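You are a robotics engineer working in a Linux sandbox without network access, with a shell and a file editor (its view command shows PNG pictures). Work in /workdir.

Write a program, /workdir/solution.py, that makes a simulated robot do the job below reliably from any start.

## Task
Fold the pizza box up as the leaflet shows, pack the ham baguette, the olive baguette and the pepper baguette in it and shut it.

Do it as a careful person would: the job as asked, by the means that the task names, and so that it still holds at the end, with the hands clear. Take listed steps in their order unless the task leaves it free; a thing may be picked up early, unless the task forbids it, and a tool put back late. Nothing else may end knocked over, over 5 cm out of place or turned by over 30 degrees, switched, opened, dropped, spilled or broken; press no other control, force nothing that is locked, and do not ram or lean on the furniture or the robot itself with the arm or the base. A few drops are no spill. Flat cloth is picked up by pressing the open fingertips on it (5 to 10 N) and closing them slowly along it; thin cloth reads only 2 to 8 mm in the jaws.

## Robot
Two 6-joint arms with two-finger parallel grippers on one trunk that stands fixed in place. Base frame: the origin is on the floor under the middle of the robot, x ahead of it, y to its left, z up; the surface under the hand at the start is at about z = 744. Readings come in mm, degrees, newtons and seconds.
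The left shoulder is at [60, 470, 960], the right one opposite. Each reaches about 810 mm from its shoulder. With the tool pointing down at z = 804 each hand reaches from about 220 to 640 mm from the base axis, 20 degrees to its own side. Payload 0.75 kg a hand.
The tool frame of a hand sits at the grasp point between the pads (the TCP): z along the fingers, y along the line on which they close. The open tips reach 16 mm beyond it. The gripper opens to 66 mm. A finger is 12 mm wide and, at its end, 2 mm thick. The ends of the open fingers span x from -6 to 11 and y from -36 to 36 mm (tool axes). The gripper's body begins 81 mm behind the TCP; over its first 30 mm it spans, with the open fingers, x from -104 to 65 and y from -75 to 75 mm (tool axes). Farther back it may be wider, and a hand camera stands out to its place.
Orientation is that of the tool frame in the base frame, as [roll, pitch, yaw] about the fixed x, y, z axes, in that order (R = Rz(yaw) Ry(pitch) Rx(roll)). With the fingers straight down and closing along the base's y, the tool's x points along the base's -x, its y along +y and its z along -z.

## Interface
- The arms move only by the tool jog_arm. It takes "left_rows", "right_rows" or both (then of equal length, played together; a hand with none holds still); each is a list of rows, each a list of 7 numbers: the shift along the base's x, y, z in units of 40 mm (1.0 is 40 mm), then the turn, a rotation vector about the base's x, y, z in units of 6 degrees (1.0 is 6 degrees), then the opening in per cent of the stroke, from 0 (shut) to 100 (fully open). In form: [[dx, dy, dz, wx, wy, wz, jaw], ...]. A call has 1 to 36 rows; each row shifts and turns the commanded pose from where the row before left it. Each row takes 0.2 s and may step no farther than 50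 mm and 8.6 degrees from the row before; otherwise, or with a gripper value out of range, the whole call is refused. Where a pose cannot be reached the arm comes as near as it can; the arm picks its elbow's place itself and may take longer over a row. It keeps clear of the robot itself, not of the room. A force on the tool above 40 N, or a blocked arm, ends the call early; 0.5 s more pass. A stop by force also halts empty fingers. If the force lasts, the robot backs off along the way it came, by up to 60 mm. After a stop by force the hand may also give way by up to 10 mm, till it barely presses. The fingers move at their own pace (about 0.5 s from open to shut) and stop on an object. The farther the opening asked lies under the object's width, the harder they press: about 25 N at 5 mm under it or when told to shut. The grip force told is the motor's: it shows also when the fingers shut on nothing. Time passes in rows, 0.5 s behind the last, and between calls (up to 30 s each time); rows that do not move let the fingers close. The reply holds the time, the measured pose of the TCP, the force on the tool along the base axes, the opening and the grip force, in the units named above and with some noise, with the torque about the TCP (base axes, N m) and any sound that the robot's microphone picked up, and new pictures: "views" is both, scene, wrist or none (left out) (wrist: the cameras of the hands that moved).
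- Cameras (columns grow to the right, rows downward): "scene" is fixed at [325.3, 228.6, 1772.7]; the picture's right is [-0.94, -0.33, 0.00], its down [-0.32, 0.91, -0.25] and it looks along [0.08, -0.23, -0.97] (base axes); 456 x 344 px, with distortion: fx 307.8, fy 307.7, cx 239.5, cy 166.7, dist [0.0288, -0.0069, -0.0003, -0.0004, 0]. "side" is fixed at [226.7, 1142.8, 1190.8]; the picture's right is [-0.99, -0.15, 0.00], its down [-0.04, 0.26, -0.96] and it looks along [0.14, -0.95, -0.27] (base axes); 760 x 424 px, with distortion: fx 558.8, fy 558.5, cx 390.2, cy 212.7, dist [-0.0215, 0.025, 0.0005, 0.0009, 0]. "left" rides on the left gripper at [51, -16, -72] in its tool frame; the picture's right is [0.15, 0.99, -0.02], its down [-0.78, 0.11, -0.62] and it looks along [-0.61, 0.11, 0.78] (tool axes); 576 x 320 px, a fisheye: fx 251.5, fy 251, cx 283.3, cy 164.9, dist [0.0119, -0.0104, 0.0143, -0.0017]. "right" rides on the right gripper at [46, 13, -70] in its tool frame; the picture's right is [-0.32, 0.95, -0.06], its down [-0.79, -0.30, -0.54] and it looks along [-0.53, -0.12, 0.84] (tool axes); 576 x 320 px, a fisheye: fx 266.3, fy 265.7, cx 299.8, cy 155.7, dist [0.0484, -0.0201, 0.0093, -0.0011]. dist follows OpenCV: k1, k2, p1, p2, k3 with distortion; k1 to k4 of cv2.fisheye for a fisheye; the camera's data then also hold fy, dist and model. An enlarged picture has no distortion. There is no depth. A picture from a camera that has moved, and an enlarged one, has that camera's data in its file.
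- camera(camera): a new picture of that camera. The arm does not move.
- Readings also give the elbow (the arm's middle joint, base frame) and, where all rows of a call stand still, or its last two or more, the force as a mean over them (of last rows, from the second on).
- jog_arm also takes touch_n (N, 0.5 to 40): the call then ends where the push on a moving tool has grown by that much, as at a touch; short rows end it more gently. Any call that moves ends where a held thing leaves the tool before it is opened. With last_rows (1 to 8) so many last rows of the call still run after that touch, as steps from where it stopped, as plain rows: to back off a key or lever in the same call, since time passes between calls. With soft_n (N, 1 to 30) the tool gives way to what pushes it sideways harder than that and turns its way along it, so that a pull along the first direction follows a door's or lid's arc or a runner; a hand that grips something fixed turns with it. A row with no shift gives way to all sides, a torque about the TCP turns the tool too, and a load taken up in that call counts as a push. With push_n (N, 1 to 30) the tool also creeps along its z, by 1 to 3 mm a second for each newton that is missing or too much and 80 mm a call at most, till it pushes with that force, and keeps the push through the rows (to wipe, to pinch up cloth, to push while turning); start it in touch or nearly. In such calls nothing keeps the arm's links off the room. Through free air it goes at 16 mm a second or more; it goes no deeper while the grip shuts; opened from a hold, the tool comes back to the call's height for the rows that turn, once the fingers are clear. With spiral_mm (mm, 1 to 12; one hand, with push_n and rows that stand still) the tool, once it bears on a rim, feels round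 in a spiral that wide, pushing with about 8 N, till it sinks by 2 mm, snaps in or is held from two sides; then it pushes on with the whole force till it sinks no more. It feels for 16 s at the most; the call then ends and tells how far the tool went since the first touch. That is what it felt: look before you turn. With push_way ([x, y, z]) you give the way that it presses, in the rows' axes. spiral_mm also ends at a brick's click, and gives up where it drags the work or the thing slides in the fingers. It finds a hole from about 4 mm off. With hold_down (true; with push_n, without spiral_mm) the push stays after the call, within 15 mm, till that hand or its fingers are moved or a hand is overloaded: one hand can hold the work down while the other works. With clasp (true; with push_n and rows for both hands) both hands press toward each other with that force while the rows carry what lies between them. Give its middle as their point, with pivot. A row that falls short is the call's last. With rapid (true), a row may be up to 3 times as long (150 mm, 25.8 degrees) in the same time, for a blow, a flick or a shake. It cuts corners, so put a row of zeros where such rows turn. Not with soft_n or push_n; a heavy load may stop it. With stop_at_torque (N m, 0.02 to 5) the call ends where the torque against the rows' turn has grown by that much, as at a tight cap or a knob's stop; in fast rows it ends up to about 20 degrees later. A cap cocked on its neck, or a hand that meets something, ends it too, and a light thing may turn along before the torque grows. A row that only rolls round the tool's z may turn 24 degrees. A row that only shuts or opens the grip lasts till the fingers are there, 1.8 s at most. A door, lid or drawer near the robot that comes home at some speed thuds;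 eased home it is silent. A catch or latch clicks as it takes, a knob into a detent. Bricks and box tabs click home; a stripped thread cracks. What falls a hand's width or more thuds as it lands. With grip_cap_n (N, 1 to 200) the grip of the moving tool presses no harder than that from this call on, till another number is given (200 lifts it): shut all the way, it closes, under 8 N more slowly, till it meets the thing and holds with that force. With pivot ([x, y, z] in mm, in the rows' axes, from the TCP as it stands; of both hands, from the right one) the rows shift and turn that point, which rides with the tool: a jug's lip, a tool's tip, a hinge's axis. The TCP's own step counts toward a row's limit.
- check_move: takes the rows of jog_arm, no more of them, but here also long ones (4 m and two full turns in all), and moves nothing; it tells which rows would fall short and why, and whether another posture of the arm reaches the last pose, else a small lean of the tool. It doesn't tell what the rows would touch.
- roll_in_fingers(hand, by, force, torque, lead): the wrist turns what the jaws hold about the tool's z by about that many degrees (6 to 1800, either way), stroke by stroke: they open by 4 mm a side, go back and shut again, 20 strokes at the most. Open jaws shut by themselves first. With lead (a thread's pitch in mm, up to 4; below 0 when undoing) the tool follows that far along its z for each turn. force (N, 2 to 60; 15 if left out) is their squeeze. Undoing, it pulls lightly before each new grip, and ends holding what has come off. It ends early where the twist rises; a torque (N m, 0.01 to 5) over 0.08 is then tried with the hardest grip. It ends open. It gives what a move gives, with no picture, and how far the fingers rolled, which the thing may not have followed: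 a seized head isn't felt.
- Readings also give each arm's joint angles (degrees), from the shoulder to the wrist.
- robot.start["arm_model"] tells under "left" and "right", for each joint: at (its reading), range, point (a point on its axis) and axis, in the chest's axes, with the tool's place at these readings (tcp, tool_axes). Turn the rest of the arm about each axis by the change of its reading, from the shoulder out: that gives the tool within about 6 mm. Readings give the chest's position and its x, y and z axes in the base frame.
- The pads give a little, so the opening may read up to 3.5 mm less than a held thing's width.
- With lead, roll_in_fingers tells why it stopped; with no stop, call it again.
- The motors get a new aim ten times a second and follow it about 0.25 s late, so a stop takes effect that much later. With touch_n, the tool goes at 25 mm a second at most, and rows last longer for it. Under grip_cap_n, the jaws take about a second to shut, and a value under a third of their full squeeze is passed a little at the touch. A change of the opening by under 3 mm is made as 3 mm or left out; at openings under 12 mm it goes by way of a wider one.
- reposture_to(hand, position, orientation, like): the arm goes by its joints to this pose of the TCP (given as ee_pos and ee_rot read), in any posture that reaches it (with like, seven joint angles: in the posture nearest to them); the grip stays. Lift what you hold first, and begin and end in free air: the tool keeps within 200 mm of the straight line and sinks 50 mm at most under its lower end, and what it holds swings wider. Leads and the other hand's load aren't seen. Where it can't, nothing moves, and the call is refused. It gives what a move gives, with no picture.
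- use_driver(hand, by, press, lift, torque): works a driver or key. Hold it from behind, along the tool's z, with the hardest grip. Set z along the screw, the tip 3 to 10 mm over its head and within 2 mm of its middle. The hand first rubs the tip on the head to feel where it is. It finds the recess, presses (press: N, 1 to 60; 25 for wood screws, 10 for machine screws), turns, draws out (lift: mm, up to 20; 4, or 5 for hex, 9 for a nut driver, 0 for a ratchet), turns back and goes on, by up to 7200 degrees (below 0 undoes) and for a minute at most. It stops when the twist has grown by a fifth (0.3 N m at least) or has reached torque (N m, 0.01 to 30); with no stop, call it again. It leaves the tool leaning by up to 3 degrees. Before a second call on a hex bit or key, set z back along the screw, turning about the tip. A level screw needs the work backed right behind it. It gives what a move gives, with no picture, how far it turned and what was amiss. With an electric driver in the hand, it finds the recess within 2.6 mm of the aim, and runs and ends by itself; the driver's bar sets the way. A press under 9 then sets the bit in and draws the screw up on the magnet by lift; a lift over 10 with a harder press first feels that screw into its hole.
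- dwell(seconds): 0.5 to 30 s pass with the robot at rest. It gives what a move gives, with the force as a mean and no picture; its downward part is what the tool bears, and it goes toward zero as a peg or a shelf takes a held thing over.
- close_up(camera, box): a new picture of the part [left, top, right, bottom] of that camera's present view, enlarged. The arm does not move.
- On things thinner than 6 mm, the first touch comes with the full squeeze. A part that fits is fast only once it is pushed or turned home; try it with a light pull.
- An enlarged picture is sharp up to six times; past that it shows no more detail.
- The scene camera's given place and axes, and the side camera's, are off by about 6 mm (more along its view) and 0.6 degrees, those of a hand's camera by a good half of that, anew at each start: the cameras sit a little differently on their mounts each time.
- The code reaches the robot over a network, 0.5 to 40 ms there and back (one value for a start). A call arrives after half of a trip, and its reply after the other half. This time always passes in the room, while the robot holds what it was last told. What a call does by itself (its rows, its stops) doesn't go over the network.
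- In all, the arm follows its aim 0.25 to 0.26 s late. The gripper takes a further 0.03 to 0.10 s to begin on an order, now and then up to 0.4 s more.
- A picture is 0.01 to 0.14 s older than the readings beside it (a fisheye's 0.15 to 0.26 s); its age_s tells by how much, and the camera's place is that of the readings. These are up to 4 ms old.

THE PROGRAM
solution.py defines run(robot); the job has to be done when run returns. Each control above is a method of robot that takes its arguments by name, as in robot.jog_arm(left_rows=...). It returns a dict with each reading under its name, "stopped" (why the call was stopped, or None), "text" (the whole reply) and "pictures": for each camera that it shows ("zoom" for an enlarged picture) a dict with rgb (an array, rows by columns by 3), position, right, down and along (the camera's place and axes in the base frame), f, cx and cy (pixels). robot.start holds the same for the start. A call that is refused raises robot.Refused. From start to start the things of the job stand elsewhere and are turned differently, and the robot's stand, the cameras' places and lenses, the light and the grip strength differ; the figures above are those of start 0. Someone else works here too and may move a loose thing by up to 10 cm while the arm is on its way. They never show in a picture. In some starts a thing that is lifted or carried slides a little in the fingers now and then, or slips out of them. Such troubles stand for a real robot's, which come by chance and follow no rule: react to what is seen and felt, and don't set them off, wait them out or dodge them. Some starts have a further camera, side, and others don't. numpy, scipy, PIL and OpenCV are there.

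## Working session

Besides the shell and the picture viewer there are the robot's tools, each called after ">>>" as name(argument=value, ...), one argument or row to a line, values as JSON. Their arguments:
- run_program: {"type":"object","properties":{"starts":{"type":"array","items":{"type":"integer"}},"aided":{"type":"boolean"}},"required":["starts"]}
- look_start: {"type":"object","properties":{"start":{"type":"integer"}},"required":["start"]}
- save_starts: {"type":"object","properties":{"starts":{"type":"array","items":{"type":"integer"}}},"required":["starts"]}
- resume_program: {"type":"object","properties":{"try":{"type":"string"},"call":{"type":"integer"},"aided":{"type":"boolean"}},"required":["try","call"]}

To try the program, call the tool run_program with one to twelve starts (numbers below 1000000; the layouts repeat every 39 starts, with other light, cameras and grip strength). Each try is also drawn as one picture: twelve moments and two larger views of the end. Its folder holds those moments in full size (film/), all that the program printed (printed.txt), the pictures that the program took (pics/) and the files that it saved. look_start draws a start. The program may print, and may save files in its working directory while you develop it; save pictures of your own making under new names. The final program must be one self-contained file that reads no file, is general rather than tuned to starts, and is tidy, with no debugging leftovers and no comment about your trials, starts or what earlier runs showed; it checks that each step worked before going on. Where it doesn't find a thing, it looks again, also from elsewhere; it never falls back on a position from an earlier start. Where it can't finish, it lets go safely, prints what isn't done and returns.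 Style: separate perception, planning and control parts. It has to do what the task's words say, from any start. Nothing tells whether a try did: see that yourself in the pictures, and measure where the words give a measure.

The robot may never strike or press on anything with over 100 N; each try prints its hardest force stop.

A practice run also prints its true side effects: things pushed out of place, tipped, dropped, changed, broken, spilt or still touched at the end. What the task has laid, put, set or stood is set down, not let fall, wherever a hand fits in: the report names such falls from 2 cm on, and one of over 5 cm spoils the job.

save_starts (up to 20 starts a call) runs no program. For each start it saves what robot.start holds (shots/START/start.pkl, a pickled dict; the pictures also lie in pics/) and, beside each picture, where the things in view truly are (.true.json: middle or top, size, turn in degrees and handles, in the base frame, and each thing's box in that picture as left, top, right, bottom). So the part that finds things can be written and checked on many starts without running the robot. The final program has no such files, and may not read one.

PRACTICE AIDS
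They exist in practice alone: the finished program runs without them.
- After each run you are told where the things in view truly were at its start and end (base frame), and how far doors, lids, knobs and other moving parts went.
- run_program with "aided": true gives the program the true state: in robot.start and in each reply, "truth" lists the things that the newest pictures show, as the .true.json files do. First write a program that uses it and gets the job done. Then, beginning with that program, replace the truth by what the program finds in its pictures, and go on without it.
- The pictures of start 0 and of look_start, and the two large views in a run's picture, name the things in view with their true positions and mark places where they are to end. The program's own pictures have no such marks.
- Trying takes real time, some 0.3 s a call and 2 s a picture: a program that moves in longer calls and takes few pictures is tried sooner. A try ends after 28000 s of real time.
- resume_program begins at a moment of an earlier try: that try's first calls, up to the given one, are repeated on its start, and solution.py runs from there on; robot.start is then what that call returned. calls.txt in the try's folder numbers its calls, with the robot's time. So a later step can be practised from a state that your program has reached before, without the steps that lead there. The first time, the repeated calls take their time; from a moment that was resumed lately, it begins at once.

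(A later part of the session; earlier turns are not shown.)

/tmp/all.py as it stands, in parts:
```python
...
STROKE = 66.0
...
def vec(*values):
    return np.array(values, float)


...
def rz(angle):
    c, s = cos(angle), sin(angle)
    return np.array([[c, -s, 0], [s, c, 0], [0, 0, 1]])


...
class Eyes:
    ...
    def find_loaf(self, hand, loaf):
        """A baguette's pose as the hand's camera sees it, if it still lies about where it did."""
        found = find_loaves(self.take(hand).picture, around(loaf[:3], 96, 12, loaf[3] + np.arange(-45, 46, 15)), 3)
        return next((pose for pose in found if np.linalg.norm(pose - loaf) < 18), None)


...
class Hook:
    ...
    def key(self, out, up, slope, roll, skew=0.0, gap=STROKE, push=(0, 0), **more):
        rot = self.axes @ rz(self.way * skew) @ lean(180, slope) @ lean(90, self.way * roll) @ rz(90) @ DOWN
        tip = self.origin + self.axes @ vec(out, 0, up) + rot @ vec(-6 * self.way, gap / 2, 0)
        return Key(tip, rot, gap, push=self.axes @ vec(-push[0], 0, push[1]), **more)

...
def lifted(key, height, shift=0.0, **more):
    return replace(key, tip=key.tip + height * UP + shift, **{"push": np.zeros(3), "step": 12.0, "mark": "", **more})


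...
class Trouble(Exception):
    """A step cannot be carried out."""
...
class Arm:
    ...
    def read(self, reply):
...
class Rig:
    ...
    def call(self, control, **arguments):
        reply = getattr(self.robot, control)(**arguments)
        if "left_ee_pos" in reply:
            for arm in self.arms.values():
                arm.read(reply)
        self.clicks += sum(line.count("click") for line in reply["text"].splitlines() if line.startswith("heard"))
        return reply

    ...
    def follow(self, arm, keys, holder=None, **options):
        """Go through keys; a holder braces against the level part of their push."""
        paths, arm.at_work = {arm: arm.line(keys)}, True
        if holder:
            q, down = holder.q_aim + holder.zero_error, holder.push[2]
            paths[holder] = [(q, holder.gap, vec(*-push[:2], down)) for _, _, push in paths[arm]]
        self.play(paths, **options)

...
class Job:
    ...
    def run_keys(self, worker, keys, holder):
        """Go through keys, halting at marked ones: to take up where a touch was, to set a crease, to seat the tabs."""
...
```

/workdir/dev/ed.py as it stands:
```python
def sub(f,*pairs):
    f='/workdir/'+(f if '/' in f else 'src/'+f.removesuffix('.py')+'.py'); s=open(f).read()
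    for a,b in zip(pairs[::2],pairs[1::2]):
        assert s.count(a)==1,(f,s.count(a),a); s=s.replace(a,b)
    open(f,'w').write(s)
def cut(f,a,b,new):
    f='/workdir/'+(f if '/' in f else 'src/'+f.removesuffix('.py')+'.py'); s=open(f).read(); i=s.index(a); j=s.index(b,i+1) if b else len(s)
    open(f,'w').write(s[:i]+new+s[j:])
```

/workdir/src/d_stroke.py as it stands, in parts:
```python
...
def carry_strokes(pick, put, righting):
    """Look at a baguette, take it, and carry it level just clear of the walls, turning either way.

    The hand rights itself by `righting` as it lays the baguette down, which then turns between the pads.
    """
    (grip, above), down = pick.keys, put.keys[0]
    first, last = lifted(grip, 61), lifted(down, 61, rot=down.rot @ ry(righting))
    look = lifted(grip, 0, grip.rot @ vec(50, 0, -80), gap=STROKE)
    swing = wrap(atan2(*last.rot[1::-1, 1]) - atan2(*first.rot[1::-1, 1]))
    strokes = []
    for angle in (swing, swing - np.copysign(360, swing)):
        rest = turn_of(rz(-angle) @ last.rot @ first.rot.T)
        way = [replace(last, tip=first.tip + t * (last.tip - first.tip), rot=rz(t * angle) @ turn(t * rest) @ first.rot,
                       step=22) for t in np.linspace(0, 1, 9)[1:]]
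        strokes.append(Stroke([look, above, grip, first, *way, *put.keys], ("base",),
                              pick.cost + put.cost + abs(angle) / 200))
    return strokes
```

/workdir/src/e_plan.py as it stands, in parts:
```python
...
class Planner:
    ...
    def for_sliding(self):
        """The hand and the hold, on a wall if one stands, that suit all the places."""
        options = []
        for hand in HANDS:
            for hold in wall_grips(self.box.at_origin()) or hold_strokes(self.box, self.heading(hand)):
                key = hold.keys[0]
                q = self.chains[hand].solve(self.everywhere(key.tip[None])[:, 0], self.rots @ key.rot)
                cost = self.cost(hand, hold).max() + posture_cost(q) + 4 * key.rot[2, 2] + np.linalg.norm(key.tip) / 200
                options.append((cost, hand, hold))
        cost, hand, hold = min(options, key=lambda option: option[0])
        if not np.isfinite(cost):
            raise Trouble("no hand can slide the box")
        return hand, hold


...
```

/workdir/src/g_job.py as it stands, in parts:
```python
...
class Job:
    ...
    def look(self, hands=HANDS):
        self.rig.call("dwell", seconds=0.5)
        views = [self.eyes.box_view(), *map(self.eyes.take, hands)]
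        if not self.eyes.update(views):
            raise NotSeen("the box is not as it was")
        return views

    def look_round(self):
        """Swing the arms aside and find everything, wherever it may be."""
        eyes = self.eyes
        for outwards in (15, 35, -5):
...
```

View /tmp/m.png

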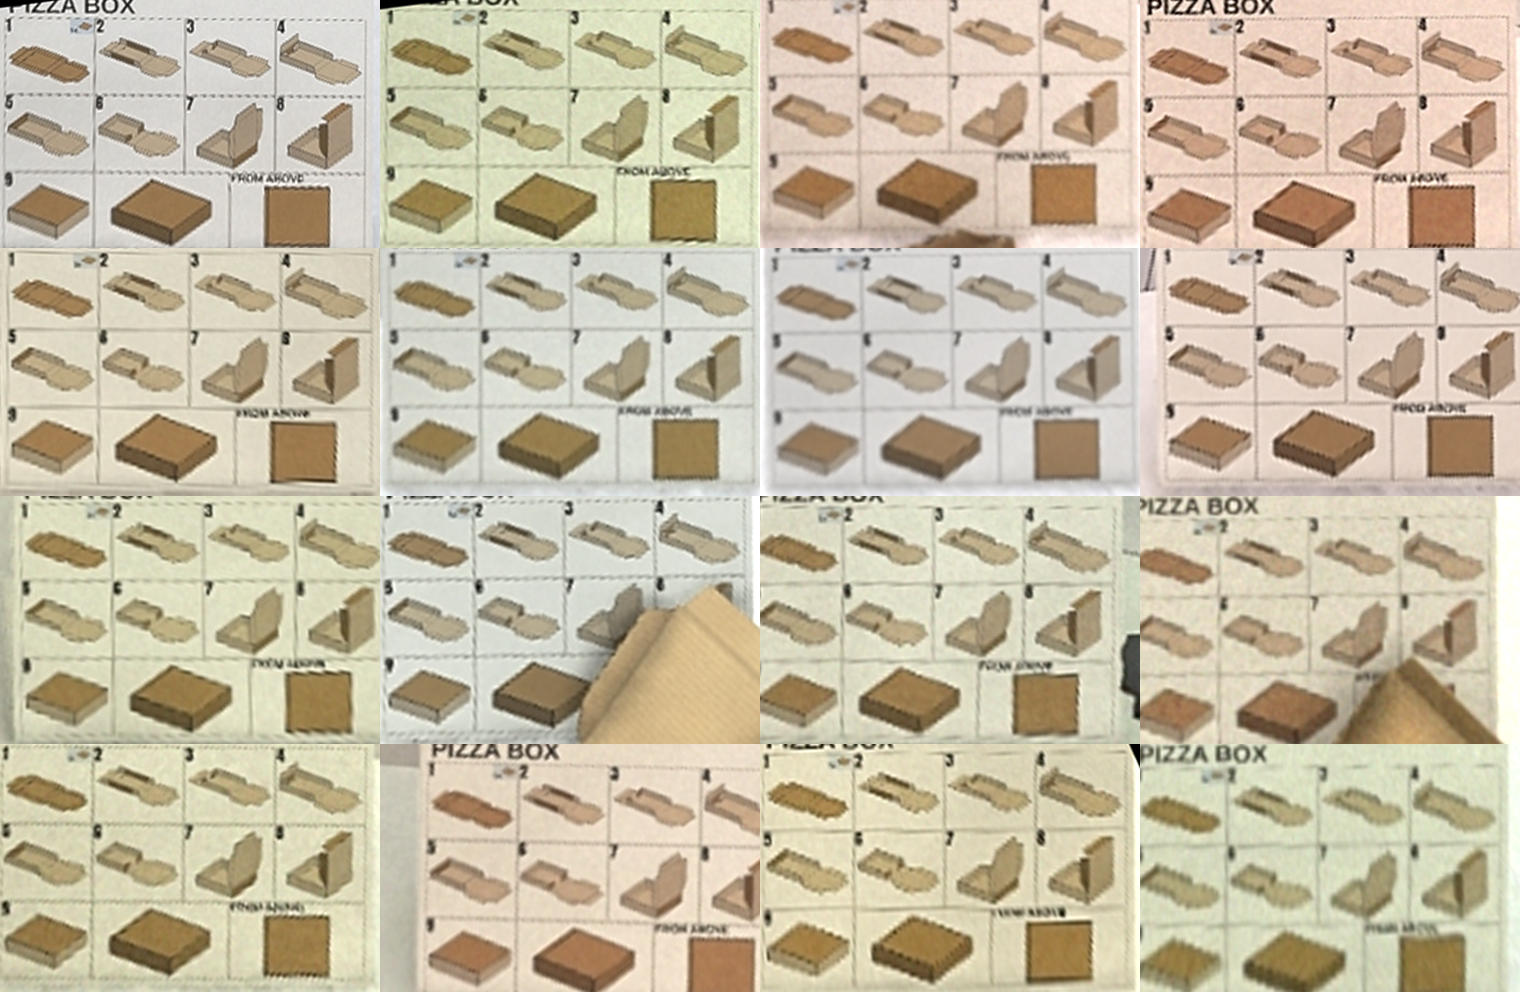

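```bash
cd /workdir && cat > /tmp/e.py <<'E'
exec(open('/workdir/dev/ed.py').read())
sub('g_job','''        self.rig.call("dwell", seconds=0.5)
        seen = self.eyes.find_loaf(hand, loaf)
        if seen is None:
            raise Trouble("it is not where it was")
        rot = rz(seen[3] - loaf[3])
        keys[:3] = [replace(key, tip=seen[:3] + rot @ (key.tip - loaf[:3]), rot=rot @ key.rot) for key in keys[:3]]
        way = [replace(key, gap=0.0) for key in keys[1:]]
        self.rig.follow(arm, keys[:2])
''','''        for stage in (0, 1):
            self.rig.call("dwell", seconds=0.5)
            seen = self.eyes.find_loaf(hand, loaf)
            if seen is None:
                raise Trouble("it is not where it was")
            rot = rz(seen[3] - loaf[3])
            keys[:3] = [replace(key, tip=seen[:3] + rot @ (key.tip - loaf[:3]), rot=rot @ key.rot) for key in keys[:3]]
            loaf = seen
            self.run_keys(arm, [keys[stage]], None)
        way = [replace(key, gap=0.0) for key in keys[1:]]
''')
sub('d_stroke','''    (grip, above), down = pick.keys, put.keys[0]
''','''    grip, down = pick.keys[0], put.keys[0]
''','''    look = lifted(grip, 0, grip.rot @ vec(50, 0, -80), gap=STROKE)
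''','''    look, above = lifted(grip, 0, grip.rot @ vec(50, 0, -80), gap=STROKE), lifted(grip, 0, grip.rot @ vec(18, 0, -55))
''','"""Look at a baguette, take it, and carry it level just clear of the walls, turning either way.','"""Look at a baguette from far and near, take it, and carry it level just clear of the walls, turning either way.')
E
python3 /tmp/e.py; ./mk dev/e20.py; ./dryall 20 21 22 23 26 33 | cut -c1-200; grep -L "folded, packed" /tmp/dry/{20,21,22,23,26,33}.txt; ls runs | grep "06[12]" | sed 's/.*start//' | awk '{printf "%d ",$1%39}'
```

```text
20: near:None far:2.3 near:9.9 near:9.5 near:9.3 near:8.8 ear:1.7 for_packing:3.9 |  691 s; cpu 67
21: near:4.3 ear:2.0 ear:2.3 back:2.7 wing:2.2 |  696 s; cpu 34
22: near:4.1 front:2.0 ear:2.6 for_packing:3.1 |  689 s; cpu 29
23: near:4.8 ear:1.7 wing:2.8 for_packing:3.9 |  682 s; cpu 26
26: near:9.5 near:8.1 ear:3.1 ear:2.9 ear:3.9 front:2.7 ear:2.3 for_packing:7.1 for_packing:4.7 in_turn:3.6 |  707 s; cpu 47
33: far:3.2 ear:2.3 front:2.0 ear:2.5 back:1.8 wing:2.5 for_packing:3.1 in_turn:3.5 |  736 s; cpu 38
10 15 17 18 19 21 22 23 24 26 27 7 10 17 28 29 30 31 33 35 36 38 21 26 
```

>>> run_program(
  starts=[215,220,227,229,232,217,219,221,222,223,228,230],
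  aided=true,
)

```text
start 215: the program ran to its end; ended at 1048 s after 582 calls; force stops 0; side effects: none; picture: runs/066_start215/film.png
truly, at the start (base frame, mm): pizza box middle [297.0, -181.0, 741.0], turned -170.0 degrees; ham baguette middle [246.0, 326.0, 754.0], turned 46.0 degrees; pizza box inside top [297.0, -183.0, 743.0], turned -170.0 degrees; olive baguette middle [365.0, 220.0, 754.0], turned 47.0 degrees; pepper baguette middle [294.0, 284.0, 754.0], turned -135.0 degrees; baking tray middle [299.0, 272.0, 745.0], turned 45.0 degrees; pizza box wall top middle [272.0, -35.0, 741.0], turned to -0.0 degrees (shut 90.0, open 0.0); pizza box front wall middle [277.0, -62.0, 741.0], turned to -0.0 degrees (shut 90.0, open 0.0); pizza box inner wall middle [268.0, -8.0, 741.0], turned to 0.0 degrees (shut 90.0, open 0.0); pizza box left front ear middle [390.0, -41.0, 741.0], turned to -0.0 degrees (shut 90.0, open 0.0); pizza box right front ear middle [162.0, -80.0, 741.0], turned to -0.0 degrees (shut 90.0, open 0.0); pizza box left side middle [411.0, -162.0, 741.0], turned to 0.0 degrees (shut 90.0, open 0.0); pizza box right side middle [183.0, -200.0, 741.0], turned to 0.0 degrees (shut 90.0, open 0.0); leaflet middle [623.0, -76.0, 872.0], turned -70.0 degrees; pizza box back wall middle [317.0, -300.0, 741.0], turned to -0.0 degrees (shut 90.0, open 0.0); pizza box left back ear middle [431.0, -280.0, 741.0], turned to 0.0 degrees (shut 90.0, open 0.0)
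truly, at the end (base frame, mm): pizza box middle [335.0, 1.0, 741.0], turned 175.0 degrees; ham baguette middle [334.0, 58.0, 753.0], turned -5.0 degrees; pizza box inside top [335.0, -1.0, 743.0], turned 175.0 degrees; olive baguette middle [336.0, 2.0, 753.0], turned -5.0 degrees; pepper baguette middle [332.0, -59.0, 753.0], turned 175.0 degrees; baking tray middle [296.0, 274.0, 745.0], turned 45.0 degrees; pizza box wall top middle [343.0, 94.0, 790.0], turned to 81.1 degrees (shut 90.0, open 0.0); pizza box left back ear middle [392.0, -97.0, 765.0], turned to 89.5 degrees (shut 90.0, open 0.0); pizza box front wall middle [344.0, 98.0, 765.0], turned to 89.5 degrees (shut 90.0, open 0.0); pizza box back wall middle [327.0, -96.0, 765.0], turned to 88.0 degrees (shut 90.0, open 0.0); pizza box left front ear middle [405.0, 89.0, 765.0], turned to 89.6 degrees (shut 90.0, open 0.0); pizza box lid flap middle [343.0, 86.0, 773.0], turned to 88.7 degrees (shut 90.0, open 0.0); pizza box inner wall middle [343.0, 91.0, 767.0], turned to 98.0 degrees (shut 90.0, open 0.0); pizza box right front ear middle [281.0, 100.0, 766.0], turned to 89.6 degrees (shut 90.0, open 0.0); leaflet middle [623.0, -76.0, 872.0], turned -70.0 degrees; pizza box right back ear middle [263.0, -86.0, 766.0], turned to 89.4 degrees (shut 90.0, open 0.0)
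truly, parts that move: pizza box wall top turns from 90 (shut) to 0 (open) degrees: -0 at the start, -0 to 98.1 on the way, 81.1 at the end; pizza box front wall turns from 90 (shut) to 0 (open) degrees: -0 at the start, -0 to 91.3 on the way, 89.5 at the end; pizza box inner wall turns from 90 (shut) to 0 (open) degrees: 0 at the start, 0 to 109.3 on the way, 98 at the end; pizza box left front ear turns from 90 (shut) to 0 (open) degrees: -0 at the start, -72.7 to 137.6 on the way, 89.6 at the end; pizza box right front ear turns from 90 (shut) to 0 (open) degrees: -0 at the start, -34.8 to 134.8 on the way, 89.6 at the end; pizza box left side turns from 90 (shut) to 0 (open) degrees: 0 at the start, 0 to 159.1 on the way, 89.9 at the end; pizza box right side turns from 90 (shut) to 0 (open) degrees: 0 at the start, 0 to 148.3 on the way, 89.1 at the end; pizza box back wall turns from 90 (shut) to 0 (open) degrees: -0 at the start, -1 to 90.5 on the way, 88 at the end

start 220: the program ran to its end; ended at 954 s after 540 calls; force stops 0; side effects: none; picture: runs/066_start220/film.png
truly, at the start (base frame, mm): pizza box middle [281.0, -31.0, 748.0], turned 175.0 degrees; ham baguette middle [366.0, 316.0, 761.0], turned 83.0 degrees; pizza box inside top [281.0, -32.0, 750.0], turned 175.0 degrees; olive baguette middle [501.0, 373.0, 761.0], turned 68.0 degrees; pepper baguette middle [429.0, 343.0, 761.0], turned 96.0 degrees; baking tray middle [429.0, 343.0, 752.0], turned -80.0 degrees; pizza box inner wall middle [298.0, 144.0, 748.0], turned to 0.0 degrees (shut 90.0, open 0.0); pizza box wall top middle [295.0, 117.0, 748.0], turned to -0.0 degrees (shut 90.0, open 0.0); pizza box front wall middle [293.0, 90.0, 748.0], turned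 to -0.0 degrees (shut 90.0, open 0.0); pizza box left side middle [397.0, -42.0, 748.0], turned to 0.0 degrees (shut 90.0, open 0.0); pizza box right side middle [166.0, -20.0, 748.0], turned to 0.0 degrees (shut 90.0, open 0.0); pizza box back wall middle [270.0, -151.0, 748.0], turned to -0.0 degrees (shut 90.0, open 0.0); pizza box left front ear middle [408.0, 80.0, 748.0], turned to -0.0 degrees (shut 90.0, open 0.0); pizza box right front ear middle [178.0, 102.0, 748.0], turned to -0.0 degrees (shut 90.0, open 0.0); pizza box left back ear middle [385.0, -161.0, 748.0], turned to 0.0 degrees (shut 90.0, open 0.0); pizza box right back ear middle [155.0, -139.0, 748.0], turned to 0.0 degrees (shut 90.0, open 0.0)
truly, at the end (base frame, mm): pizza box middle [327.0, 5.0, 748.0], turned 174.0 degrees; ham baguette middle [332.0, 60.0, 760.0], turned -7.0 degrees; pizza box inside top [327.0, 4.0, 750.0], turned 174.0 degrees; olive baguette middle [324.0, 0.0, 760.0], turned -6.0 degrees; pepper baguette middle [320.0, -57.0, 760.0], turned 173.0 degrees; baking tray middle [429.0, 343.0, 752.0], turned -80.0 degrees; pizza box wall top middle [337.0, 98.0, 797.0], turned to 81.1 degrees (shut 90.0, open 0.0); pizza box front wall middle [337.0, 102.0, 772.0], turned to 89.5 degrees (shut 90.0, open 0.0); pizza box left front ear middle [399.0, 91.0, 773.0], turned to 89.6 degrees (shut 90.0, open 0.0); pizza box inner wall middle [337.0, 94.0, 774.0], turned to 97.9 degrees (shut 90.0, open 0.0); pizza box lid flap middle [336.0, 91.0, 777.0], turned to 90.1 degrees (shut 90.0, open 0.0); leaflet middle [610.0, -118.0, 879.0], turned -83.0 degrees; pizza box left back ear middle [381.0, -95.0, 772.0], turned to 89.6 degrees (shut 90.0, open 0.0); pizza box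 right front ear middle [275.0, 105.0, 773.0], turned to 89.6 degrees (shut 90.0, open 0.0); pizza box back wall middle [316.0, -91.0, 772.0], turned to 89.8 degrees (shut 90.0, open 0.0)
truly, parts that move: pizza box inner wall turns from 90 (shut) to 0 (open) degrees: 0 at the start, 0 to 109.3 on the way, 97.9 at the end; pizza box wall top turns from 90 (shut) to 0 (open) degrees: -0 at the start, -0 to 97.5 on the way, 81.1 at the end; pizza box front wall turns from 90 (shut) to 0 (open) degrees: -0 at the start, -0 to 90.5 on the way, 89.5 at the end; pizza box left side turns from 90 (shut) to 0 (open) degrees: 0 at the start, 0 to 158.5 on the way, 89.1 at the end; pizza box right side turns from 90 (shut) to 0 (open) degrees: 0 at the start, 0 to 147.8 on the way, 89.1 at the end; pizza box back wall turns from 90 (shut) to 0 (open) degrees: -0 at the start, -1.3 to 90.5 on the way, 89.8 at the end; pizza box left front ear turns from 90 (shut) to 0 (open) degrees: -0 at the start, -70.7 to 146.3 on the way, 89.6 at the end; pizza box right front ear turns from 90 (shut) to 0 (open) degrees: -0 at the start, -32.9 to 138 on the way, 89.6 at the end

start 227: the program ran to its end; ended at 1178 s after 656 calls; force stops 0; side effects: none; picture: runs/066_start227/film.png
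truly, at the start (base frame, mm): pizza box middle [387.0, -246.0, 748.0], turned -174.0 degrees; ham baguette middle [490.0, 142.0, 761.0], turned -6.0 degrees; pizza box inside top [387.0, -248.0, 750.0], turned -174.0 degrees; olive baguette middle [549.0, 245.0, 761.0], turned 143.0 degrees; pepper baguette middle [478.0, 65.0, 761.0], turned -10.0 degrees; pizza box front wall middle [373.0, -126.0, 748.0], turned to -0.0 degrees (shut 90.0, open 0.0); pizza box wall top middle [370.0, -99.0, 748.0], turned to -0.0 degrees (shut 90.0, open 0.0); pizza box inner wall middle [367.0, -72.0, 748.0], turned to 0.0 degrees (shut 90.0, open 0.0); pizza box right side middle [272.0, -259.0, 748.0], turned to 0.0 degrees (shut 90.0, open 0.0); pizza box right front ear middle [258.0, -138.0, 748.0], turned to -0.0 degrees (shut 90.0, open 0.0); pizza box left side middle [502.0, -233.0, 748.0], turned to 0.0 degrees (shut 90.0, open 0.0); pizza box left front ear middle [488.0, -112.0, 748.0], turned to -0.0 degrees (shut 90.0, open 0.0); pizza box back wall middle [400.0, -366.0, 748.0], turned to -0.0 degrees (shut 90.0, open 0.0); baking tray middle [507.0, 153.0, 753.0], turned -25.0 degrees; pizza box right back ear middle [285.0, -379.0, 748.0], turned to 0.0 degrees (shut 90.0, open 0.0); pizza box left back ear middle [515.0, -353.0, 748.0], turned to 0.0 degrees (shut 90.0, open 0.0)
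truly, at the end (base frame, mm): pizza box middle [328.0, -80.0, 748.0], turned 174.0 degrees; ham baguette middle [335.0, -25.0, 760.0], turned -8.0 degrees; pizza box inside top [328.0, -81.0, 750.0], turned 174.0 degrees; olive baguette middle [336.0, -80.0, 760.0], turned 171.0 degrees; pepper baguette middle [323.0, -146.0, 760.0], turned -7.0 degrees; pizza box left back ear middle [383.0, -179.0, 772.0], turned to 89.5 degrees (shut 90.0, open 0.0); pizza box back wall middle [319.0, -176.0, 773.0], turned to 89.1 degrees (shut 90.0, open 0.0); pizza box right back ear middle [255.0, -166.0, 773.0], turned to 89.5 degrees (shut 90.0, open 0.0); baking tray middle [518.0, 151.0, 753.0], turned -24.0 degrees; pizza box left lid wing middle [414.0, -91.0, 775.0], turned to 92.3 degrees (shut 90.0, open 0.0); pizza box lid middle [328.0, -85.0, 794.0], turned to 92.3 degrees (shut 90.0, open 0.0); pizza box left side middle [419.0, -89.0, 773.0], turned to 90.0 degrees (shut 90.0, open 0.0); leaflet middle [765.0, -303.0, 880.0], turned -102.0 degrees; pizza box right lid wing middle [243.0, -74.0, 775.0], turned to 94.9 degrees (shut 90.0, open 0.0); pizza box right side middle [237.0, -71.0, 773.0], turned to 89.3 degrees (shut 90.0, open 0.0)
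truly, parts that move: pizza box front wall turns from 90 (shut) to 0 (open) degrees: -0 at the start, -0 to 91.3 on the way, 89.5 at the end; pizza box wall top turns from 90 (shut) to 0 (open) degrees: -0 at the start, -0 to 97.9 on the way, 81.3 at the end; pizza box inner wall turns from 90 (shut) to 0 (open) degrees: 0 at the start, 0 to 109.3 on the way, 97.7 at the end; pizza box right side turns from 90 (shut) to 0 (open) degrees: 0 at the start, 0 to 146.9 on the way, 89.3 at the end; pizza box right front ear turns from 90 (shut) to 0 (open) degrees: -0 at the start, -28.4 to 137.9 on the way, 89.6 at the end; pizza box left side turns from 90 (shut) to 0 (open) degrees: 0 at the start, 0 to 154 on the way, 90 at the end; pizza box left front ear turns from 90 (shut) to 0 (open) degrees: -0 at the start, -54.5 to 141.4 on the way, 89.6 at the end; pizza box back wall turns from 90 (shut) to 0 (open) degrees: -0 at the start, -0.5 to 90.5 on the way, 89.1 at the end

start 229: the program ran to its end; ended at 1154 s after 656 calls; force stops 0; side effects: none; picture: runs/066_start229/film.png
truly, at the start (base frame, mm): pizza box middle [299.0, -111.0, 751.0], turned 175.0 degrees; ham baguette middle [401.0, 290.0, 763.0], turned 97.0 degrees; pizza box inside top [299.0, -113.0, 752.0], turned 175.0 degrees; olive baguette middle [325.0, 283.0, 763.0], turned -91.0 degrees; pepper baguette middle [256.0, 282.0, 763.0], turned -100.0 degrees; pizza box front wall middle [310.0, 9.0, 751.0], turned to -0.0 degrees (shut 90.0, open 0.0); pizza box left side middle [414.0, -121.0, 751.0], turned to 0.0 degrees (shut 90.0, open 0.0); pizza box left front ear middle [425.0, 1.0, 751.0], turned to -0.0 degrees (shut 90.0, open 0.0); pizza box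 wall top middle [312.0, 37.0, 751.0], turned to -0.0 degrees (shut 90.0, open 0.0); leaflet middle [571.0, -124.0, 882.0], turned -95.0 degrees; pizza box inner wall middle [315.0, 63.0, 751.0], turned to 0.0 degrees (shut 90.0, open 0.0); baking tray middle [321.0, 273.0, 754.0], turned -88.0 degrees; pizza box right side middle [184.0, -101.0, 751.0], turned to 0.0 degrees (shut 90.0, open 0.0); pizza box right front ear middle [195.0, 21.0, 751.0], turned to -0.0 degrees (shut 90.0, open 0.0); pizza box back wall middle [288.0, -231.0, 751.0], turned to -0.0 degrees (shut 90.0, open 0.0); pizza box left back ear middle [403.0, -241.0, 751.0], turned to 0.0 degrees (shut 90.0, open 0.0)
truly, at the end (base frame, mm): pizza box middle [332.0, -25.0, 751.0], turned -172.0 degrees; ham baguette middle [330.0, 30.0, 763.0], turned 7.0 degrees; pizza box inside top [332.0, -27.0, 752.0], turned -172.0 degrees; olive baguette middle [330.0, -24.0, 763.0], turned -172.0 degrees; pepper baguette middle [344.0, -92.0, 763.0], turned -172.0 degrees; baking tray middle [319.0, 275.0, 754.0], turned -88.0 degrees; leaflet middle [573.0, -124.0, 882.0], turned -95.0 degrees; pizza box back wall middle [346.0, -122.0, 775.0], turned to 87.4 degrees (shut 90.0, open 0.0); pizza box left back ear middle [409.0, -108.0, 775.0], turned to 89.6 degrees (shut 90.0, open 0.0); pizza box right back ear middle [281.0, -127.0, 775.0], turned to 89.6 degrees (shut 90.0, open 0.0); pizza box left front ear middle [380.0, 76.0, 775.0], turned to 89.6 degrees (shut 90.0, open 0.0); pizza box wall top middle [318.0, 67.0, 799.0], turned to 80.4 degrees (shut 90.0, open 0.0); pizza box front wall middle [318.0, 71.0, 775.0], turned to 89.5 degrees (shut 90.0, open 0.0); pizza box inner wall middle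 [319.0, 64.0, 776.0], turned to 98.6 degrees (shut 90.0, open 0.0); pizza box lid flap middle [319.0, 59.0, 776.0], turned to 86.3 degrees (shut 90.0, open 0.0); pizza box lid middle [333.0, -32.0, 797.0], turned to 93.4 degrees (shut 90.0, open 0.0)
truly, parts that move: pizza box front wall turns from 90 (shut) to 0 (open) degrees: -0 at the start, -0 to 90.8 on the way, 89.5 at the end; pizza box left side turns from 90 (shut) to 0 (open) degrees: 0 at the start, 0 to 153.4 on the way, 89.3 at the end; pizza box left front ear turns from 90 (shut) to 0 (open) degrees: -0 at the start, -53 to 138.4 on the way, 89.6 at the end; pizza box wall top turns from 90 (shut) to 0 (open) degrees: -0 at the start, -0 to 97.9 on the way, 80.4 at the end; pizza box inner wall turns from 90 (shut) to 0 (open) degrees: 0 at the start, 0 to 109.1 on the way, 98.6 at the end; pizza box right side turns from 90 (shut) to 0 (open) degrees: 0 at the start, 0 to 150 on the way, 89.3 at the end; pizza box right front ear turns from 90 (shut) to 0 (open) degrees: -0 at the start, -41.4 to 136.4 on the way, 89.6 at the end; pizza box back wall turns from 90 (shut) to 0 (open) degrees: -0 at the start, -1.7 to 90.5 on the way, 87.4 at the end

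start 232: the program ran to its end; ended at 1198 s after 664 calls; force stops 1, the hardest at 40 N; side effects: none; picture: runs/066_start232/film.png
truly, at the start (base frame, mm): pizza box middle [338.0, -238.0, 747.0], turned 172.0 degrees; ham baguette middle [436.0, 68.0, 759.0], turned -115.0 degrees; pizza box inside top [338.0, -239.0, 749.0], turned 172.0 degrees; olive baguette middle [362.0, 94.0, 759.0], turned 71.0 degrees; pepper baguette middle [513.0, 49.0, 759.0], turned 75.0 degrees; baking tray middle [430.0, 76.0, 751.0], turned -114.0 degrees; pizza box back wall middle [320.0, -357.0, 747.0], turned to -0.0 degrees (shut 90.0, open 0.0); pizza box left side middle [453.0, -255.0, 747.0], turned to 0.0 degrees (shut 90.0, open 0.0); pizza box inner wall middle [364.0, -64.0, 747.0], turned to 0.0 degrees (shut 90.0, open 0.0); pizza box left back ear middle [435.0, -373.0, 747.0], turned to 0.0 degrees (shut 90.0, open 0.0); pizza box right side middle [224.0, -221.0, 747.0], turned to 0.0 degrees (shut 90.0, open 0.0); pizza box wall top middle [360.0, -91.0, 747.0], turned to -0.0 degrees (shut 90.0, open 0.0); pizza box right back ear middle [206.0, -340.0, 747.0], turned to 0.0 degrees (shut 90.0, open 0.0); pizza box front wall middle [356.0, -118.0, 747.0], turned to -0.0 degrees (shut 90.0, open 0.0); pizza box left front ear middle [470.0, -133.0, 747.0], turned to -0.0 degrees (shut 90.0, open 0.0); pizza box right front ear middle [242.0, -100.0, 747.0], turned to -0.0 degrees (shut 90.0, open 0.0)
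truly, at the end (base frame, mm): pizza box middle [311.0, -134.0, 747.0], turned 178.0 degrees; ham baguette middle [314.0, -81.0, 758.0], turned -2.0 degrees; pizza box inside top [311.0, -135.0, 749.0], turned 178.0 degrees; olive baguette middle [310.0, -138.0, 758.0], turned -1.0 degrees; pepper baguette middle [310.0, -197.0, 758.0], turned 179.0 degrees; leaflet middle [642.0, -390.0, 879.0], turned -106.0 degrees; pizza box left back ear middle [372.0, -230.0, 772.0], turned to 89.5 degrees (shut 90.0, open 0.0); pizza box back wall middle [308.0, -231.0, 772.0], turned to 89.0 degrees (shut 90.0, open 0.0); pizza box right back ear middle [243.0, -224.0, 772.0], turned to 89.5 degrees (shut 90.0, open 0.0); pizza box left lid wing middle [397.0, -140.0, 776.0], turned to 94.7 degrees (shut 90.0, open 0.0); pizza box lid middle [311.0, -139.0, 795.0], turned to 91.6 degrees (shut 90.0, open 0.0); pizza box left side middle [403.0, -137.0, 772.0], turned to 89.5 degrees (shut 90.0, open 0.0); pizza box right lid wing middle [227.0, -133.0, 776.0], turned to 97.5 degrees (shut 90.0, open 0.0); pizza box right side middle [220.0, -130.0, 772.0], turned to 89.2 degrees (shut 90.0, open 0.0); baking tray middle [432.0, 77.0, 751.0], turned -114.0 degrees; pizza box wall top middle [315.0, -40.0, 796.0], turned to 80.5 degrees (shut 90.0, open 0.0)
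truly, parts that move: pizza box back wall turns from 90 (shut) to 0 (open) degrees: -0 at the start, -0.8 to 90.5 on the way, 89 at the end; pizza box left side turns from 90 (shut) to 0 (open) degrees: 0 at the start, 0 to 158.9 on the way, 89.5 at the end; pizza box inner wall turns from 90 (shut) to 0 (open) degrees: 0 at the start, 0 to 108.7 on the way, 98.5 at the end; pizza box left back ear turns from 90 (shut) to 0 (open) degrees: 0 at the start, -72.3 to 144.1 on the way, 89.5 at the end; pizza box right side turns from 90 (shut) to 0 (open) degrees: 0 at the start, 0 to 145 on the way, 89.2 at the end; pizza box wall top turns from 90 (shut) to 0 (open) degrees: -0 at the start, -0 to 98.7 on the way, 80.5 at the end; pizza box right back ear turns from 90 (shut) to 0 (open) degrees: 0 at the start, -24.6 to 146.3 on the way, 89.5 at the end; pizza box front wall turns from 90 (shut) to 0 (open) degrees: -0 at the start, -0 to 91.3 on the way, 89.5 at the end

start 217: the program ran to its end; ended at 1073 s after 631 calls; force stops 0; side effects: none; picture: runs/066_start217/film.png
truly, at the start (base frame, mm): pizza box middle [351.0, -126.0, 746.0], turned 162.0 degrees; ham baguette middle [502.0, 174.0, 758.0], turned 65.0 degrees; pizza box inside top [351.0, -128.0, 747.0], turned 162.0 degrees; olive baguette middle [452.0, 204.0, 758.0], turned -116.0 degrees; pepper baguette middle [378.0, 245.0, 758.0], turned 65.0 degrees; pizza box front wall middle [388.0, -11.0, 746.0], turned to -0.0 degrees (shut 90.0, open 0.0); pizza box right side middle [241.0, -91.0, 746.0], turned to 0.0 degrees (shut 90.0, open 0.0); pizza box wall top middle [396.0, 15.0, 746.0], turned to -0.0 degrees (shut 90.0, open 0.0); pizza box left side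 middle [461.0, -161.0, 746.0], turned to 0.0 degrees (shut 90.0, open 0.0); pizza box right front ear middle [278.0, 25.0, 746.0], turned to -0.0 degrees (shut 90.0, open 0.0); pizza box inner wall middle [404.0, 41.0, 746.0], turned to 0.0 degrees (shut 90.0, open 0.0); pizza box back wall middle [315.0, -241.0, 746.0], turned to -0.0 degrees (shut 90.0, open 0.0); pizza box left front ear middle [498.0, -45.0, 746.0], turned to -0.0 degrees (shut 90.0, open 0.0); pizza box right back ear middle [205.0, -206.0, 746.0], turned to 0.0 degrees (shut 90.0, open 0.0); pizza box left back ear middle [425.0, -276.0, 746.0], turned to 0.0 degrees (shut 90.0, open 0.0); baking tray middle [434.0, 210.0, 750.0], turned -119.0 degrees
truly, at the end (base frame, mm): pizza box middle [365.0, -36.0, 746.0], turned -179.0 degrees; ham baguette middle [362.0, 20.0, 757.0], turned 1.0 degrees; pizza box inside top [365.0, -38.0, 747.0], turned -179.0 degrees; olive baguette middle [370.0, -34.0, 757.0], turned -179.0 degrees; pepper baguette middle [372.0, -101.0, 757.0], turned 1.0 degrees; leaflet middle [660.0, -300.0, 877.0], turned -97.0 degrees; baking tray middle [433.0, 210.0, 750.0], turned -119.0 degrees; pizza box left back ear middle [431.0, -129.0, 770.0], turned to 89.5 degrees (shut 90.0, open 0.0); pizza box back wall middle [366.0, -133.0, 770.0], turned to 89.2 degrees (shut 90.0, open 0.0); pizza box right back ear middle [301.0, -130.0, 770.0], turned to 89.5 degrees (shut 90.0, open 0.0); pizza box wall top middle [364.0, 57.0, 794.0], turned to 82.8 degrees (shut 90.0, open 0.0); pizza box left front ear middle [427.0, 58.0, 770.0], turned to 89.6 degrees (shut 90.0, open 0.0); pizza box front wall middle [364.0, 61.0, 770.0], turned to 89.4 degrees (shut 90.0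, open 0.0); pizza box inner wall middle [365.0, 53.0, 771.0], turned to 96.3 degrees (shut 90.0, open 0.0); pizza box lid middle [365.0, -42.0, 791.0], turned to 92.3 degrees (shut 90.0, open 0.0); pizza box lid flap middle [365.0, 50.0, 769.0], turned to 87.8 degrees (shut 90.0, open 0.0)
truly, parts that move: pizza box front wall turns from 90 (shut) to 0 (open) degrees: -0 at the start, -0 to 90.7 on the way, 89.4 at the end; pizza box right side turns from 90 (shut) to 0 (open) degrees: 0 at the start, 0 to 156 on the way, 89.3 at the end; pizza box wall top turns from 90 (shut) to 0 (open) degrees: -0 at the start, -0 to 98.6 on the way, 82.8 at the end; pizza box left side turns from 90 (shut) to 0 (open) degrees: 0 at the start, 0 to 159.4 on the way, 89.5 at the end; pizza box right front ear turns from 90 (shut) to 0 (open) degrees: -0 at the start, -62.9 to 135.3 on the way, 89.6 at the end; pizza box inner wall turns from 90 (shut) to 0 (open) degrees: 0 at the start, 0 to 109.2 on the way, 96.3 at the end; pizza box back wall turns from 90 (shut) to 0 (open) degrees: -0 at the start, -0.7 to 90.5 on the way, 89.2 at the end; pizza box left front ear turns from 90 (shut) to 0 (open) degrees: -0 at the start, -74 to 139.8 on the way, 89.6 at the end

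start 219: the program ran to its end; ended at 1103 s after 631 calls; force stops 0; side effects: none; picture: runs/066_start219/film.png
truly, at the start (base frame, mm): pizza box middle [436.0, -135.0, 741.0], turned -158.0 degrees; ham baguette middle [485.0, 280.0, 753.0], turned 3.0 degrees; pizza box inside top [437.0, -137.0, 742.0], turned -158.0 degrees; olive baguette middle [454.0, 361.0, 753.0], turned -13.0 degrees; pepper baguette middle [486.0, 210.0, 753.0], turned -1.0 degrees; baking tray middle [472.0, 296.0, 745.0], turned 5.0 degrees; pizza box right front ear middle [283.0, -64.0, 741.0], turned to -0.0 degrees (shut 90.0, open 0.0); pizza box right side middle [328.0, -178.0, 741.0], turned to 0.0 degrees (shut 90.0, open 0.0); pizza box front wall middle [391.0, -23.0, 741.0], turned to -0.0 degrees (shut 90.0, open 0.0); pizza box wall top middle [381.0, 2.0, 741.0], turned to -0.0 degrees (shut 90.0, open 0.0); pizza box inner wall middle [371.0, 27.0, 741.0], turned to 0.0 degrees (shut 90.0, open 0.0); pizza box right back ear middle [373.0, -290.0, 741.0], turned to 0.0 degrees (shut 90.0, open 0.0); pizza box left front ear middle [498.0, 21.0, 741.0], turned to -0.0 degrees (shut 90.0, open 0.0); pizza box left side middle [543.0, -93.0, 741.0], turned to 0.0 degrees (shut 90.0, open 0.0); pizza box back wall middle [481.0, -248.0, 741.0], turned to -0.0 degrees (shut 90.0, open 0.0); pizza box left back ear middle [588.0, -204.0, 741.0], turned to 0.0 degrees (shut 90.0, open 0.0)
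truly, at the end (base frame, mm): pizza box middle [390.0, 11.0, 741.0], turned -178.0 degrees; ham baguette middle [388.0, 70.0, 752.0], turned 3.0 degrees; pizza box inside top [390.0, 9.0, 742.0], turned -178.0 degrees; olive baguette middle [388.0, 8.0, 752.0], turned 0.0 degrees; pepper baguette middle [389.0, -49.0, 752.0], turned 1.0 degrees; baking tray middle [474.0, 292.0, 745.0], turned 4.0 degrees; pizza box wall top middle [388.0, 105.0, 790.0], turned to 81.3 degrees (shut 90.0, open 0.0); pizza box front wall middle [387.0, 108.0, 765.0], turned to 89.5 degrees (shut 90.0, open 0.0); pizza box left front ear middle [450.0, 106.0, 765.0], turned to 89.6 degrees (shut 90.0, open 0.0); pizza box inner wall middle [388.0, 101.0, 766.0], turned to 97.8 degrees (shut 90.0, open 0.0); pizza box lid flap middle [388.0, 96.0, 771.0], turned to 87.3 degrees (shut 90.0, open 0.0); pizza box right front ear middle [325.0, 103.0, 765.0], turned to 89.6 degrees (shut 90.0, open 0.0); pizza box back wall middle [393.0, -87.0, 765.0], turned to 87.3 degrees (shut 90.0, open 0.0); pizza box left back ear middle [457.0, -81.0, 765.0], turned to 89.4 degrees (shut 90.0, open 0.0); pizza box right back ear middle [328.0, -84.0, 765.0], turned to 89.4 degrees (shut 90.0, open 0.0)
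truly, parts that move: pizza box right front ear turns from 90 (shut) to 0 (open) degrees: -0 at the start, -48.6 to 136.9 on the way, 89.6 at the end; pizza box right side turns from 90 (shut) to 0 (open) degrees: 0 at the start, 0 to 151.8 on the way, 89.7 at the end; pizza box front wall turns from 90 (shut) to 0 (open) degrees: -0 at the start, -0 to 90.9 on the way, 89.5 at the end; pizza box wall top turns from 90 (shut) to 0 (open) degrees: -0 at the start, -0 to 97.5 on the way, 81.3 at the end; pizza box inner wall turns from 90 (shut) to 0 (open) degrees: 0 at the start, 0 to 109.6 on the way, 97.8 at the end; pizza box right back ear turns from 90 (shut) to 0 (open) degrees: 0 at the start, -48.6 to 154.7 on the way, 89.4 at the end; pizza box left front ear turns from 90 (shut) to 0 (open) degrees: -0 at the start, -17.6 to 136.3 on the way, 89.6 at the end; pizza box left side turns from 90 (shut) to 0 (open) degrees: 0 at the start, 0 to 142.3 on the way, 90 at the end

start 221: the program ran to its end; ended at 974 s after 568 calls; force stops 0; side effects: none; picture: runs/066_start221/film.png
truly, at the start (base frame, mm): pizza box middle [317.0, -203.0, 747.0], turned 169.0 degrees; ham baguette middle [319.0, 189.0, 759.0], turned 2.0 degrees; pizza box inside top [316.0, -205.0, 748.0], turned 169.0 degrees; olive baguette middle [353.0, 249.0, 759.0], turned -175.0 degrees; pepper baguette middle [305.0, 92.0, 759.0], turned 7.0 degrees; pizza box front wall middle [340.0, -84.0, 747.0], turned to -0.0 degrees (shut 90.0, open 0.0); pizza box wall top middle [346.0, -58.0, 747.0], turned to -0.0 degrees (shut 90.0, open 0.0); baking tray middle [322.0, 174.0, 751.0], turned 165.0 degrees; pizza box inner wall middle [351.0, -31.0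, 747.0], turned to 0.0 degrees (shut 90.0, open 0.0); pizza box left front ear middle [454.0, -106.0, 747.0], turned to -0.0 degrees (shut 90.0, open 0.0); pizza box right front ear middle [228.0, -60.0, 747.0], turned to -0.0 degrees (shut 90.0, open 0.0); pizza box left side middle [430.0, -226.0, 747.0], turned to 0.0 degrees (shut 90.0, open 0.0); pizza box right side middle [203.0, -180.0, 747.0], turned to 0.0 degrees (shut 90.0, open 0.0); pizza box back wall middle [293.0, -321.0, 747.0], turned to -0.0 degrees (shut 90.0, open 0.0); leaflet middle [627.0, -153.0, 878.0], turned -92.0 degrees; pizza box left back ear middle [406.0, -344.0, 747.0], turned to 0.0 degrees (shut 90.0, open 0.0)
truly, at the end (base frame, mm): pizza box middle [337.0, -93.0, 747.0], turned 175.0 degrees; ham baguette middle [337.0, -40.0, 758.0], turned -5.0 degrees; pizza box inside top [337.0, -95.0, 748.0], turned 175.0 degrees; olive baguette middle [335.0, -99.0, 758.0], turned 176.0 degrees; pepper baguette middle [329.0, -155.0, 758.0], turned -5.0 degrees; pizza box left back ear middle [394.0, -192.0, 771.0], turned to 89.6 degrees (shut 90.0, open 0.0); pizza box back wall middle [329.0, -190.0, 771.0], turned to 90.0 degrees (shut 90.0, open 0.0); baking tray middle [323.0, 171.0, 751.0], turned 165.0 degrees; leaflet middle [630.0, -153.0, 878.0], turned -93.0 degrees; pizza box lid middle [337.0, -98.0, 792.0], turned to 91.9 degrees (shut 90.0, open 0.0); pizza box left lid wing middle [424.0, -103.0, 773.0], turned to 90.1 degrees (shut 90.0, open 0.0); pizza box left side middle [429.0, -101.0, 771.0], turned to 89.5 degrees (shut 90.0, open 0.0); pizza box right lid wing middle [251.0, -89.0, 773.0], turned to 91.2 degrees (shut 90.0, open 0.0); pizza box right side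 middle [246.0, -86.0, 771.0], turned to 89.3 degrees (shut 90.0, open 0.0)
truly, parts that move: pizza box front wall turns from 90 (shut) to 0 (open) degrees: -0 at the start, -0 to 90.7 on the way, 89.5 at the end; pizza box wall top turns from 90 (shut) to 0 (open) degrees: -0 at the start, -0 to 97.8 on the way, 79.9 at the end; pizza box inner wall turns from 90 (shut) to 0 (open) degrees: 0 at the start, 0 to 108.6 on the way, 99.2 at the end; pizza box left front ear turns from 90 (shut) to 0 (open) degrees: -0 at the start, -28.2 to 127.9 on the way, 89.6 at the end; pizza box right front ear turns from 90 (shut) to 0 (open) degrees: -0 at the start, -24.2 to 140.5 on the way, 89.6 at the end; pizza box left side turns from 90 (shut) to 0 (open) degrees: 0 at the start, 0 to 146.6 on the way, 89.5 at the end; pizza box right side turns from 90 (shut) to 0 (open) degrees: 0 at the start, 0 to 144.8 on the way, 89.3 at the end; pizza box back wall turns from 90 (shut) to 0 (open) degrees: -0 at the start, -0.2 to 90.5 on the way, 90 at the end

start 222: the program ran to its end; ended at 1057 s after 614 calls; force stops 0; side effects: none; picture: runs/066_start222/film.png
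truly, at the start (base frame, mm): pizza box middle [438.0, -118.0, 739.0], turned 178.0 degrees; ham baguette middle [314.0, 161.0, 751.0], turned -74.0 degrees; pizza box inside top [438.0, -120.0, 741.0], turned 178.0 degrees; olive baguette middle [459.0, 195.0, 751.0], turned -88.0 degrees; pepper baguette middle [380.0, 178.0, 751.0], turned 88.0 degrees; pizza box right side middle [322.0, -113.0, 739.0], turned to 0.0 degrees (shut 90.0, open 0.0); pizza box right front ear middle [327.0, 9.0, 739.0], turned to -0.0 degrees (shut 90.0, open 0.0); pizza box right back ear middle [317.0, -233.0, 739.0], turned to 0.0 degrees (shut 90.0, open 0.0); pizza box front wall middle [443.0, 3.0, 739.0], turned to -0.0 degrees (shut 90.0, open 0.0); pizza box wall top middle [444.0, 30.0, 739.0], turned to -0.0 degrees (shut 90.0, open 0.0); pizza box inner wall middle [445.0, 57.0, 739.0], turned to 0.0 degrees (shut 90.0, open 0.0); pizza box back wall middle [433.0, -239.0, 739.0], turned to -0.0 degrees (shut 90.0, open 0.0); baking tray middle [380.0, 178.0, 743.0], turned 108.0 degrees; pizza box left side middle [553.0, -123.0, 739.0], turned to 0.0 degrees (shut 90.0, open 0.0); pizza box right lid wing middle [322.0, -353.0, 739.0], turned to 0.0 degrees (shut 90.0, open 0.0); pizza box left front ear middle [558.0, 0.0, 739.0], turned to -0.0 degrees (shut 90.0, open 0.0)
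truly, at the end (base frame, mm): pizza box middle [383.0, -71.0, 739.0], turned 168.0 degrees; ham baguette middle [401.0, -14.0, 750.0], turned 165.0 degrees; pizza box inside top [383.0, -72.0, 741.0], turned 168.0 degrees; olive baguette middle [394.0, -67.0, 750.0], turned 167.0 degrees; pepper baguette middle [373.0, -137.0, 750.0], turned 165.0 degrees; pizza box left back ear middle [428.0, -175.0, 764.0], turned to 89.4 degrees (shut 90.0, open 0.0); pizza box back wall middle [363.0, -166.0, 764.0], turned to 87.7 degrees (shut 90.0, open 0.0); baking tray middle [381.0, 182.0, 743.0], turned 107.0 degrees; pizza box right back ear middle [301.0, -149.0, 764.0], turned to 89.4 degrees (shut 90.0, open 0.0); pizza box lid middle [382.0, -77.0, 785.0], turned to 94.1 degrees (shut 90.0, open 0.0); pizza box left lid wing middle [465.0, -92.0, 766.0], turned to 97.6 degrees (shut 90.0, open 0.0); pizza box left side middle [473.0, -89.0, 764.0], turned to 89.5 degrees (shut 90.0, open 0.0); leaflet middle [698.0, -147.0, 871.0], turned -83.0 degrees; pizza box right lid wing middle [297.0, -57.0, 766.0], turned to 90.3 degrees (shut 90.0, open 0.0); pizza box wall top middle [402.0, 21.0, 788.0], turned to 80.6 degrees (shut 90.0, open 0.0)
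truly, parts that move: pizza box right side turns from 90 (shut) to 0 (open) degrees: 0 at the start, 0 to 147.9 on the way, 89.7 at the end; pizza box right front ear turns from 90 (shut) to 0 (open) degrees: -0 at the start, -32.9 to 136.1 on the way, 89.6 at the end; pizza box right back ear turns from 90 (shut) to 0 (open) degrees: 0 at the start, -32.8 to 148.7 on the way, 89.4 at the end; pizza box front wall turns from 90 (shut) to 0 (open) degrees: -0 at the start, -0 to 91.3 on the way, 89.5 at the end; pizza box wall top turns from 90 (shut) to 0 (open) degrees: -0 at the start, -0.1 to 98.6 on the way, 80.6 at the end; pizza box inner wall turns from 90 (shut) to 0 (open) degrees: 0 at the start, 0 to 109.3 on the way, 98.4 at the end; pizza box back wall turns from 90 (shut) to 0 (open) degrees: -0 at the start, -0.3 to 90.5 on the way, 87.7 at the end; pizza box left side turns from 90 (shut) to 0 (open) degrees: 0 at the start, 0 to 158.7 on the way, 89.5 at the end

start 223: the program ran to its end; ended at 1048 s after 607 calls; force stops 0; side effects: none; picture: runs/066_start223/film.png
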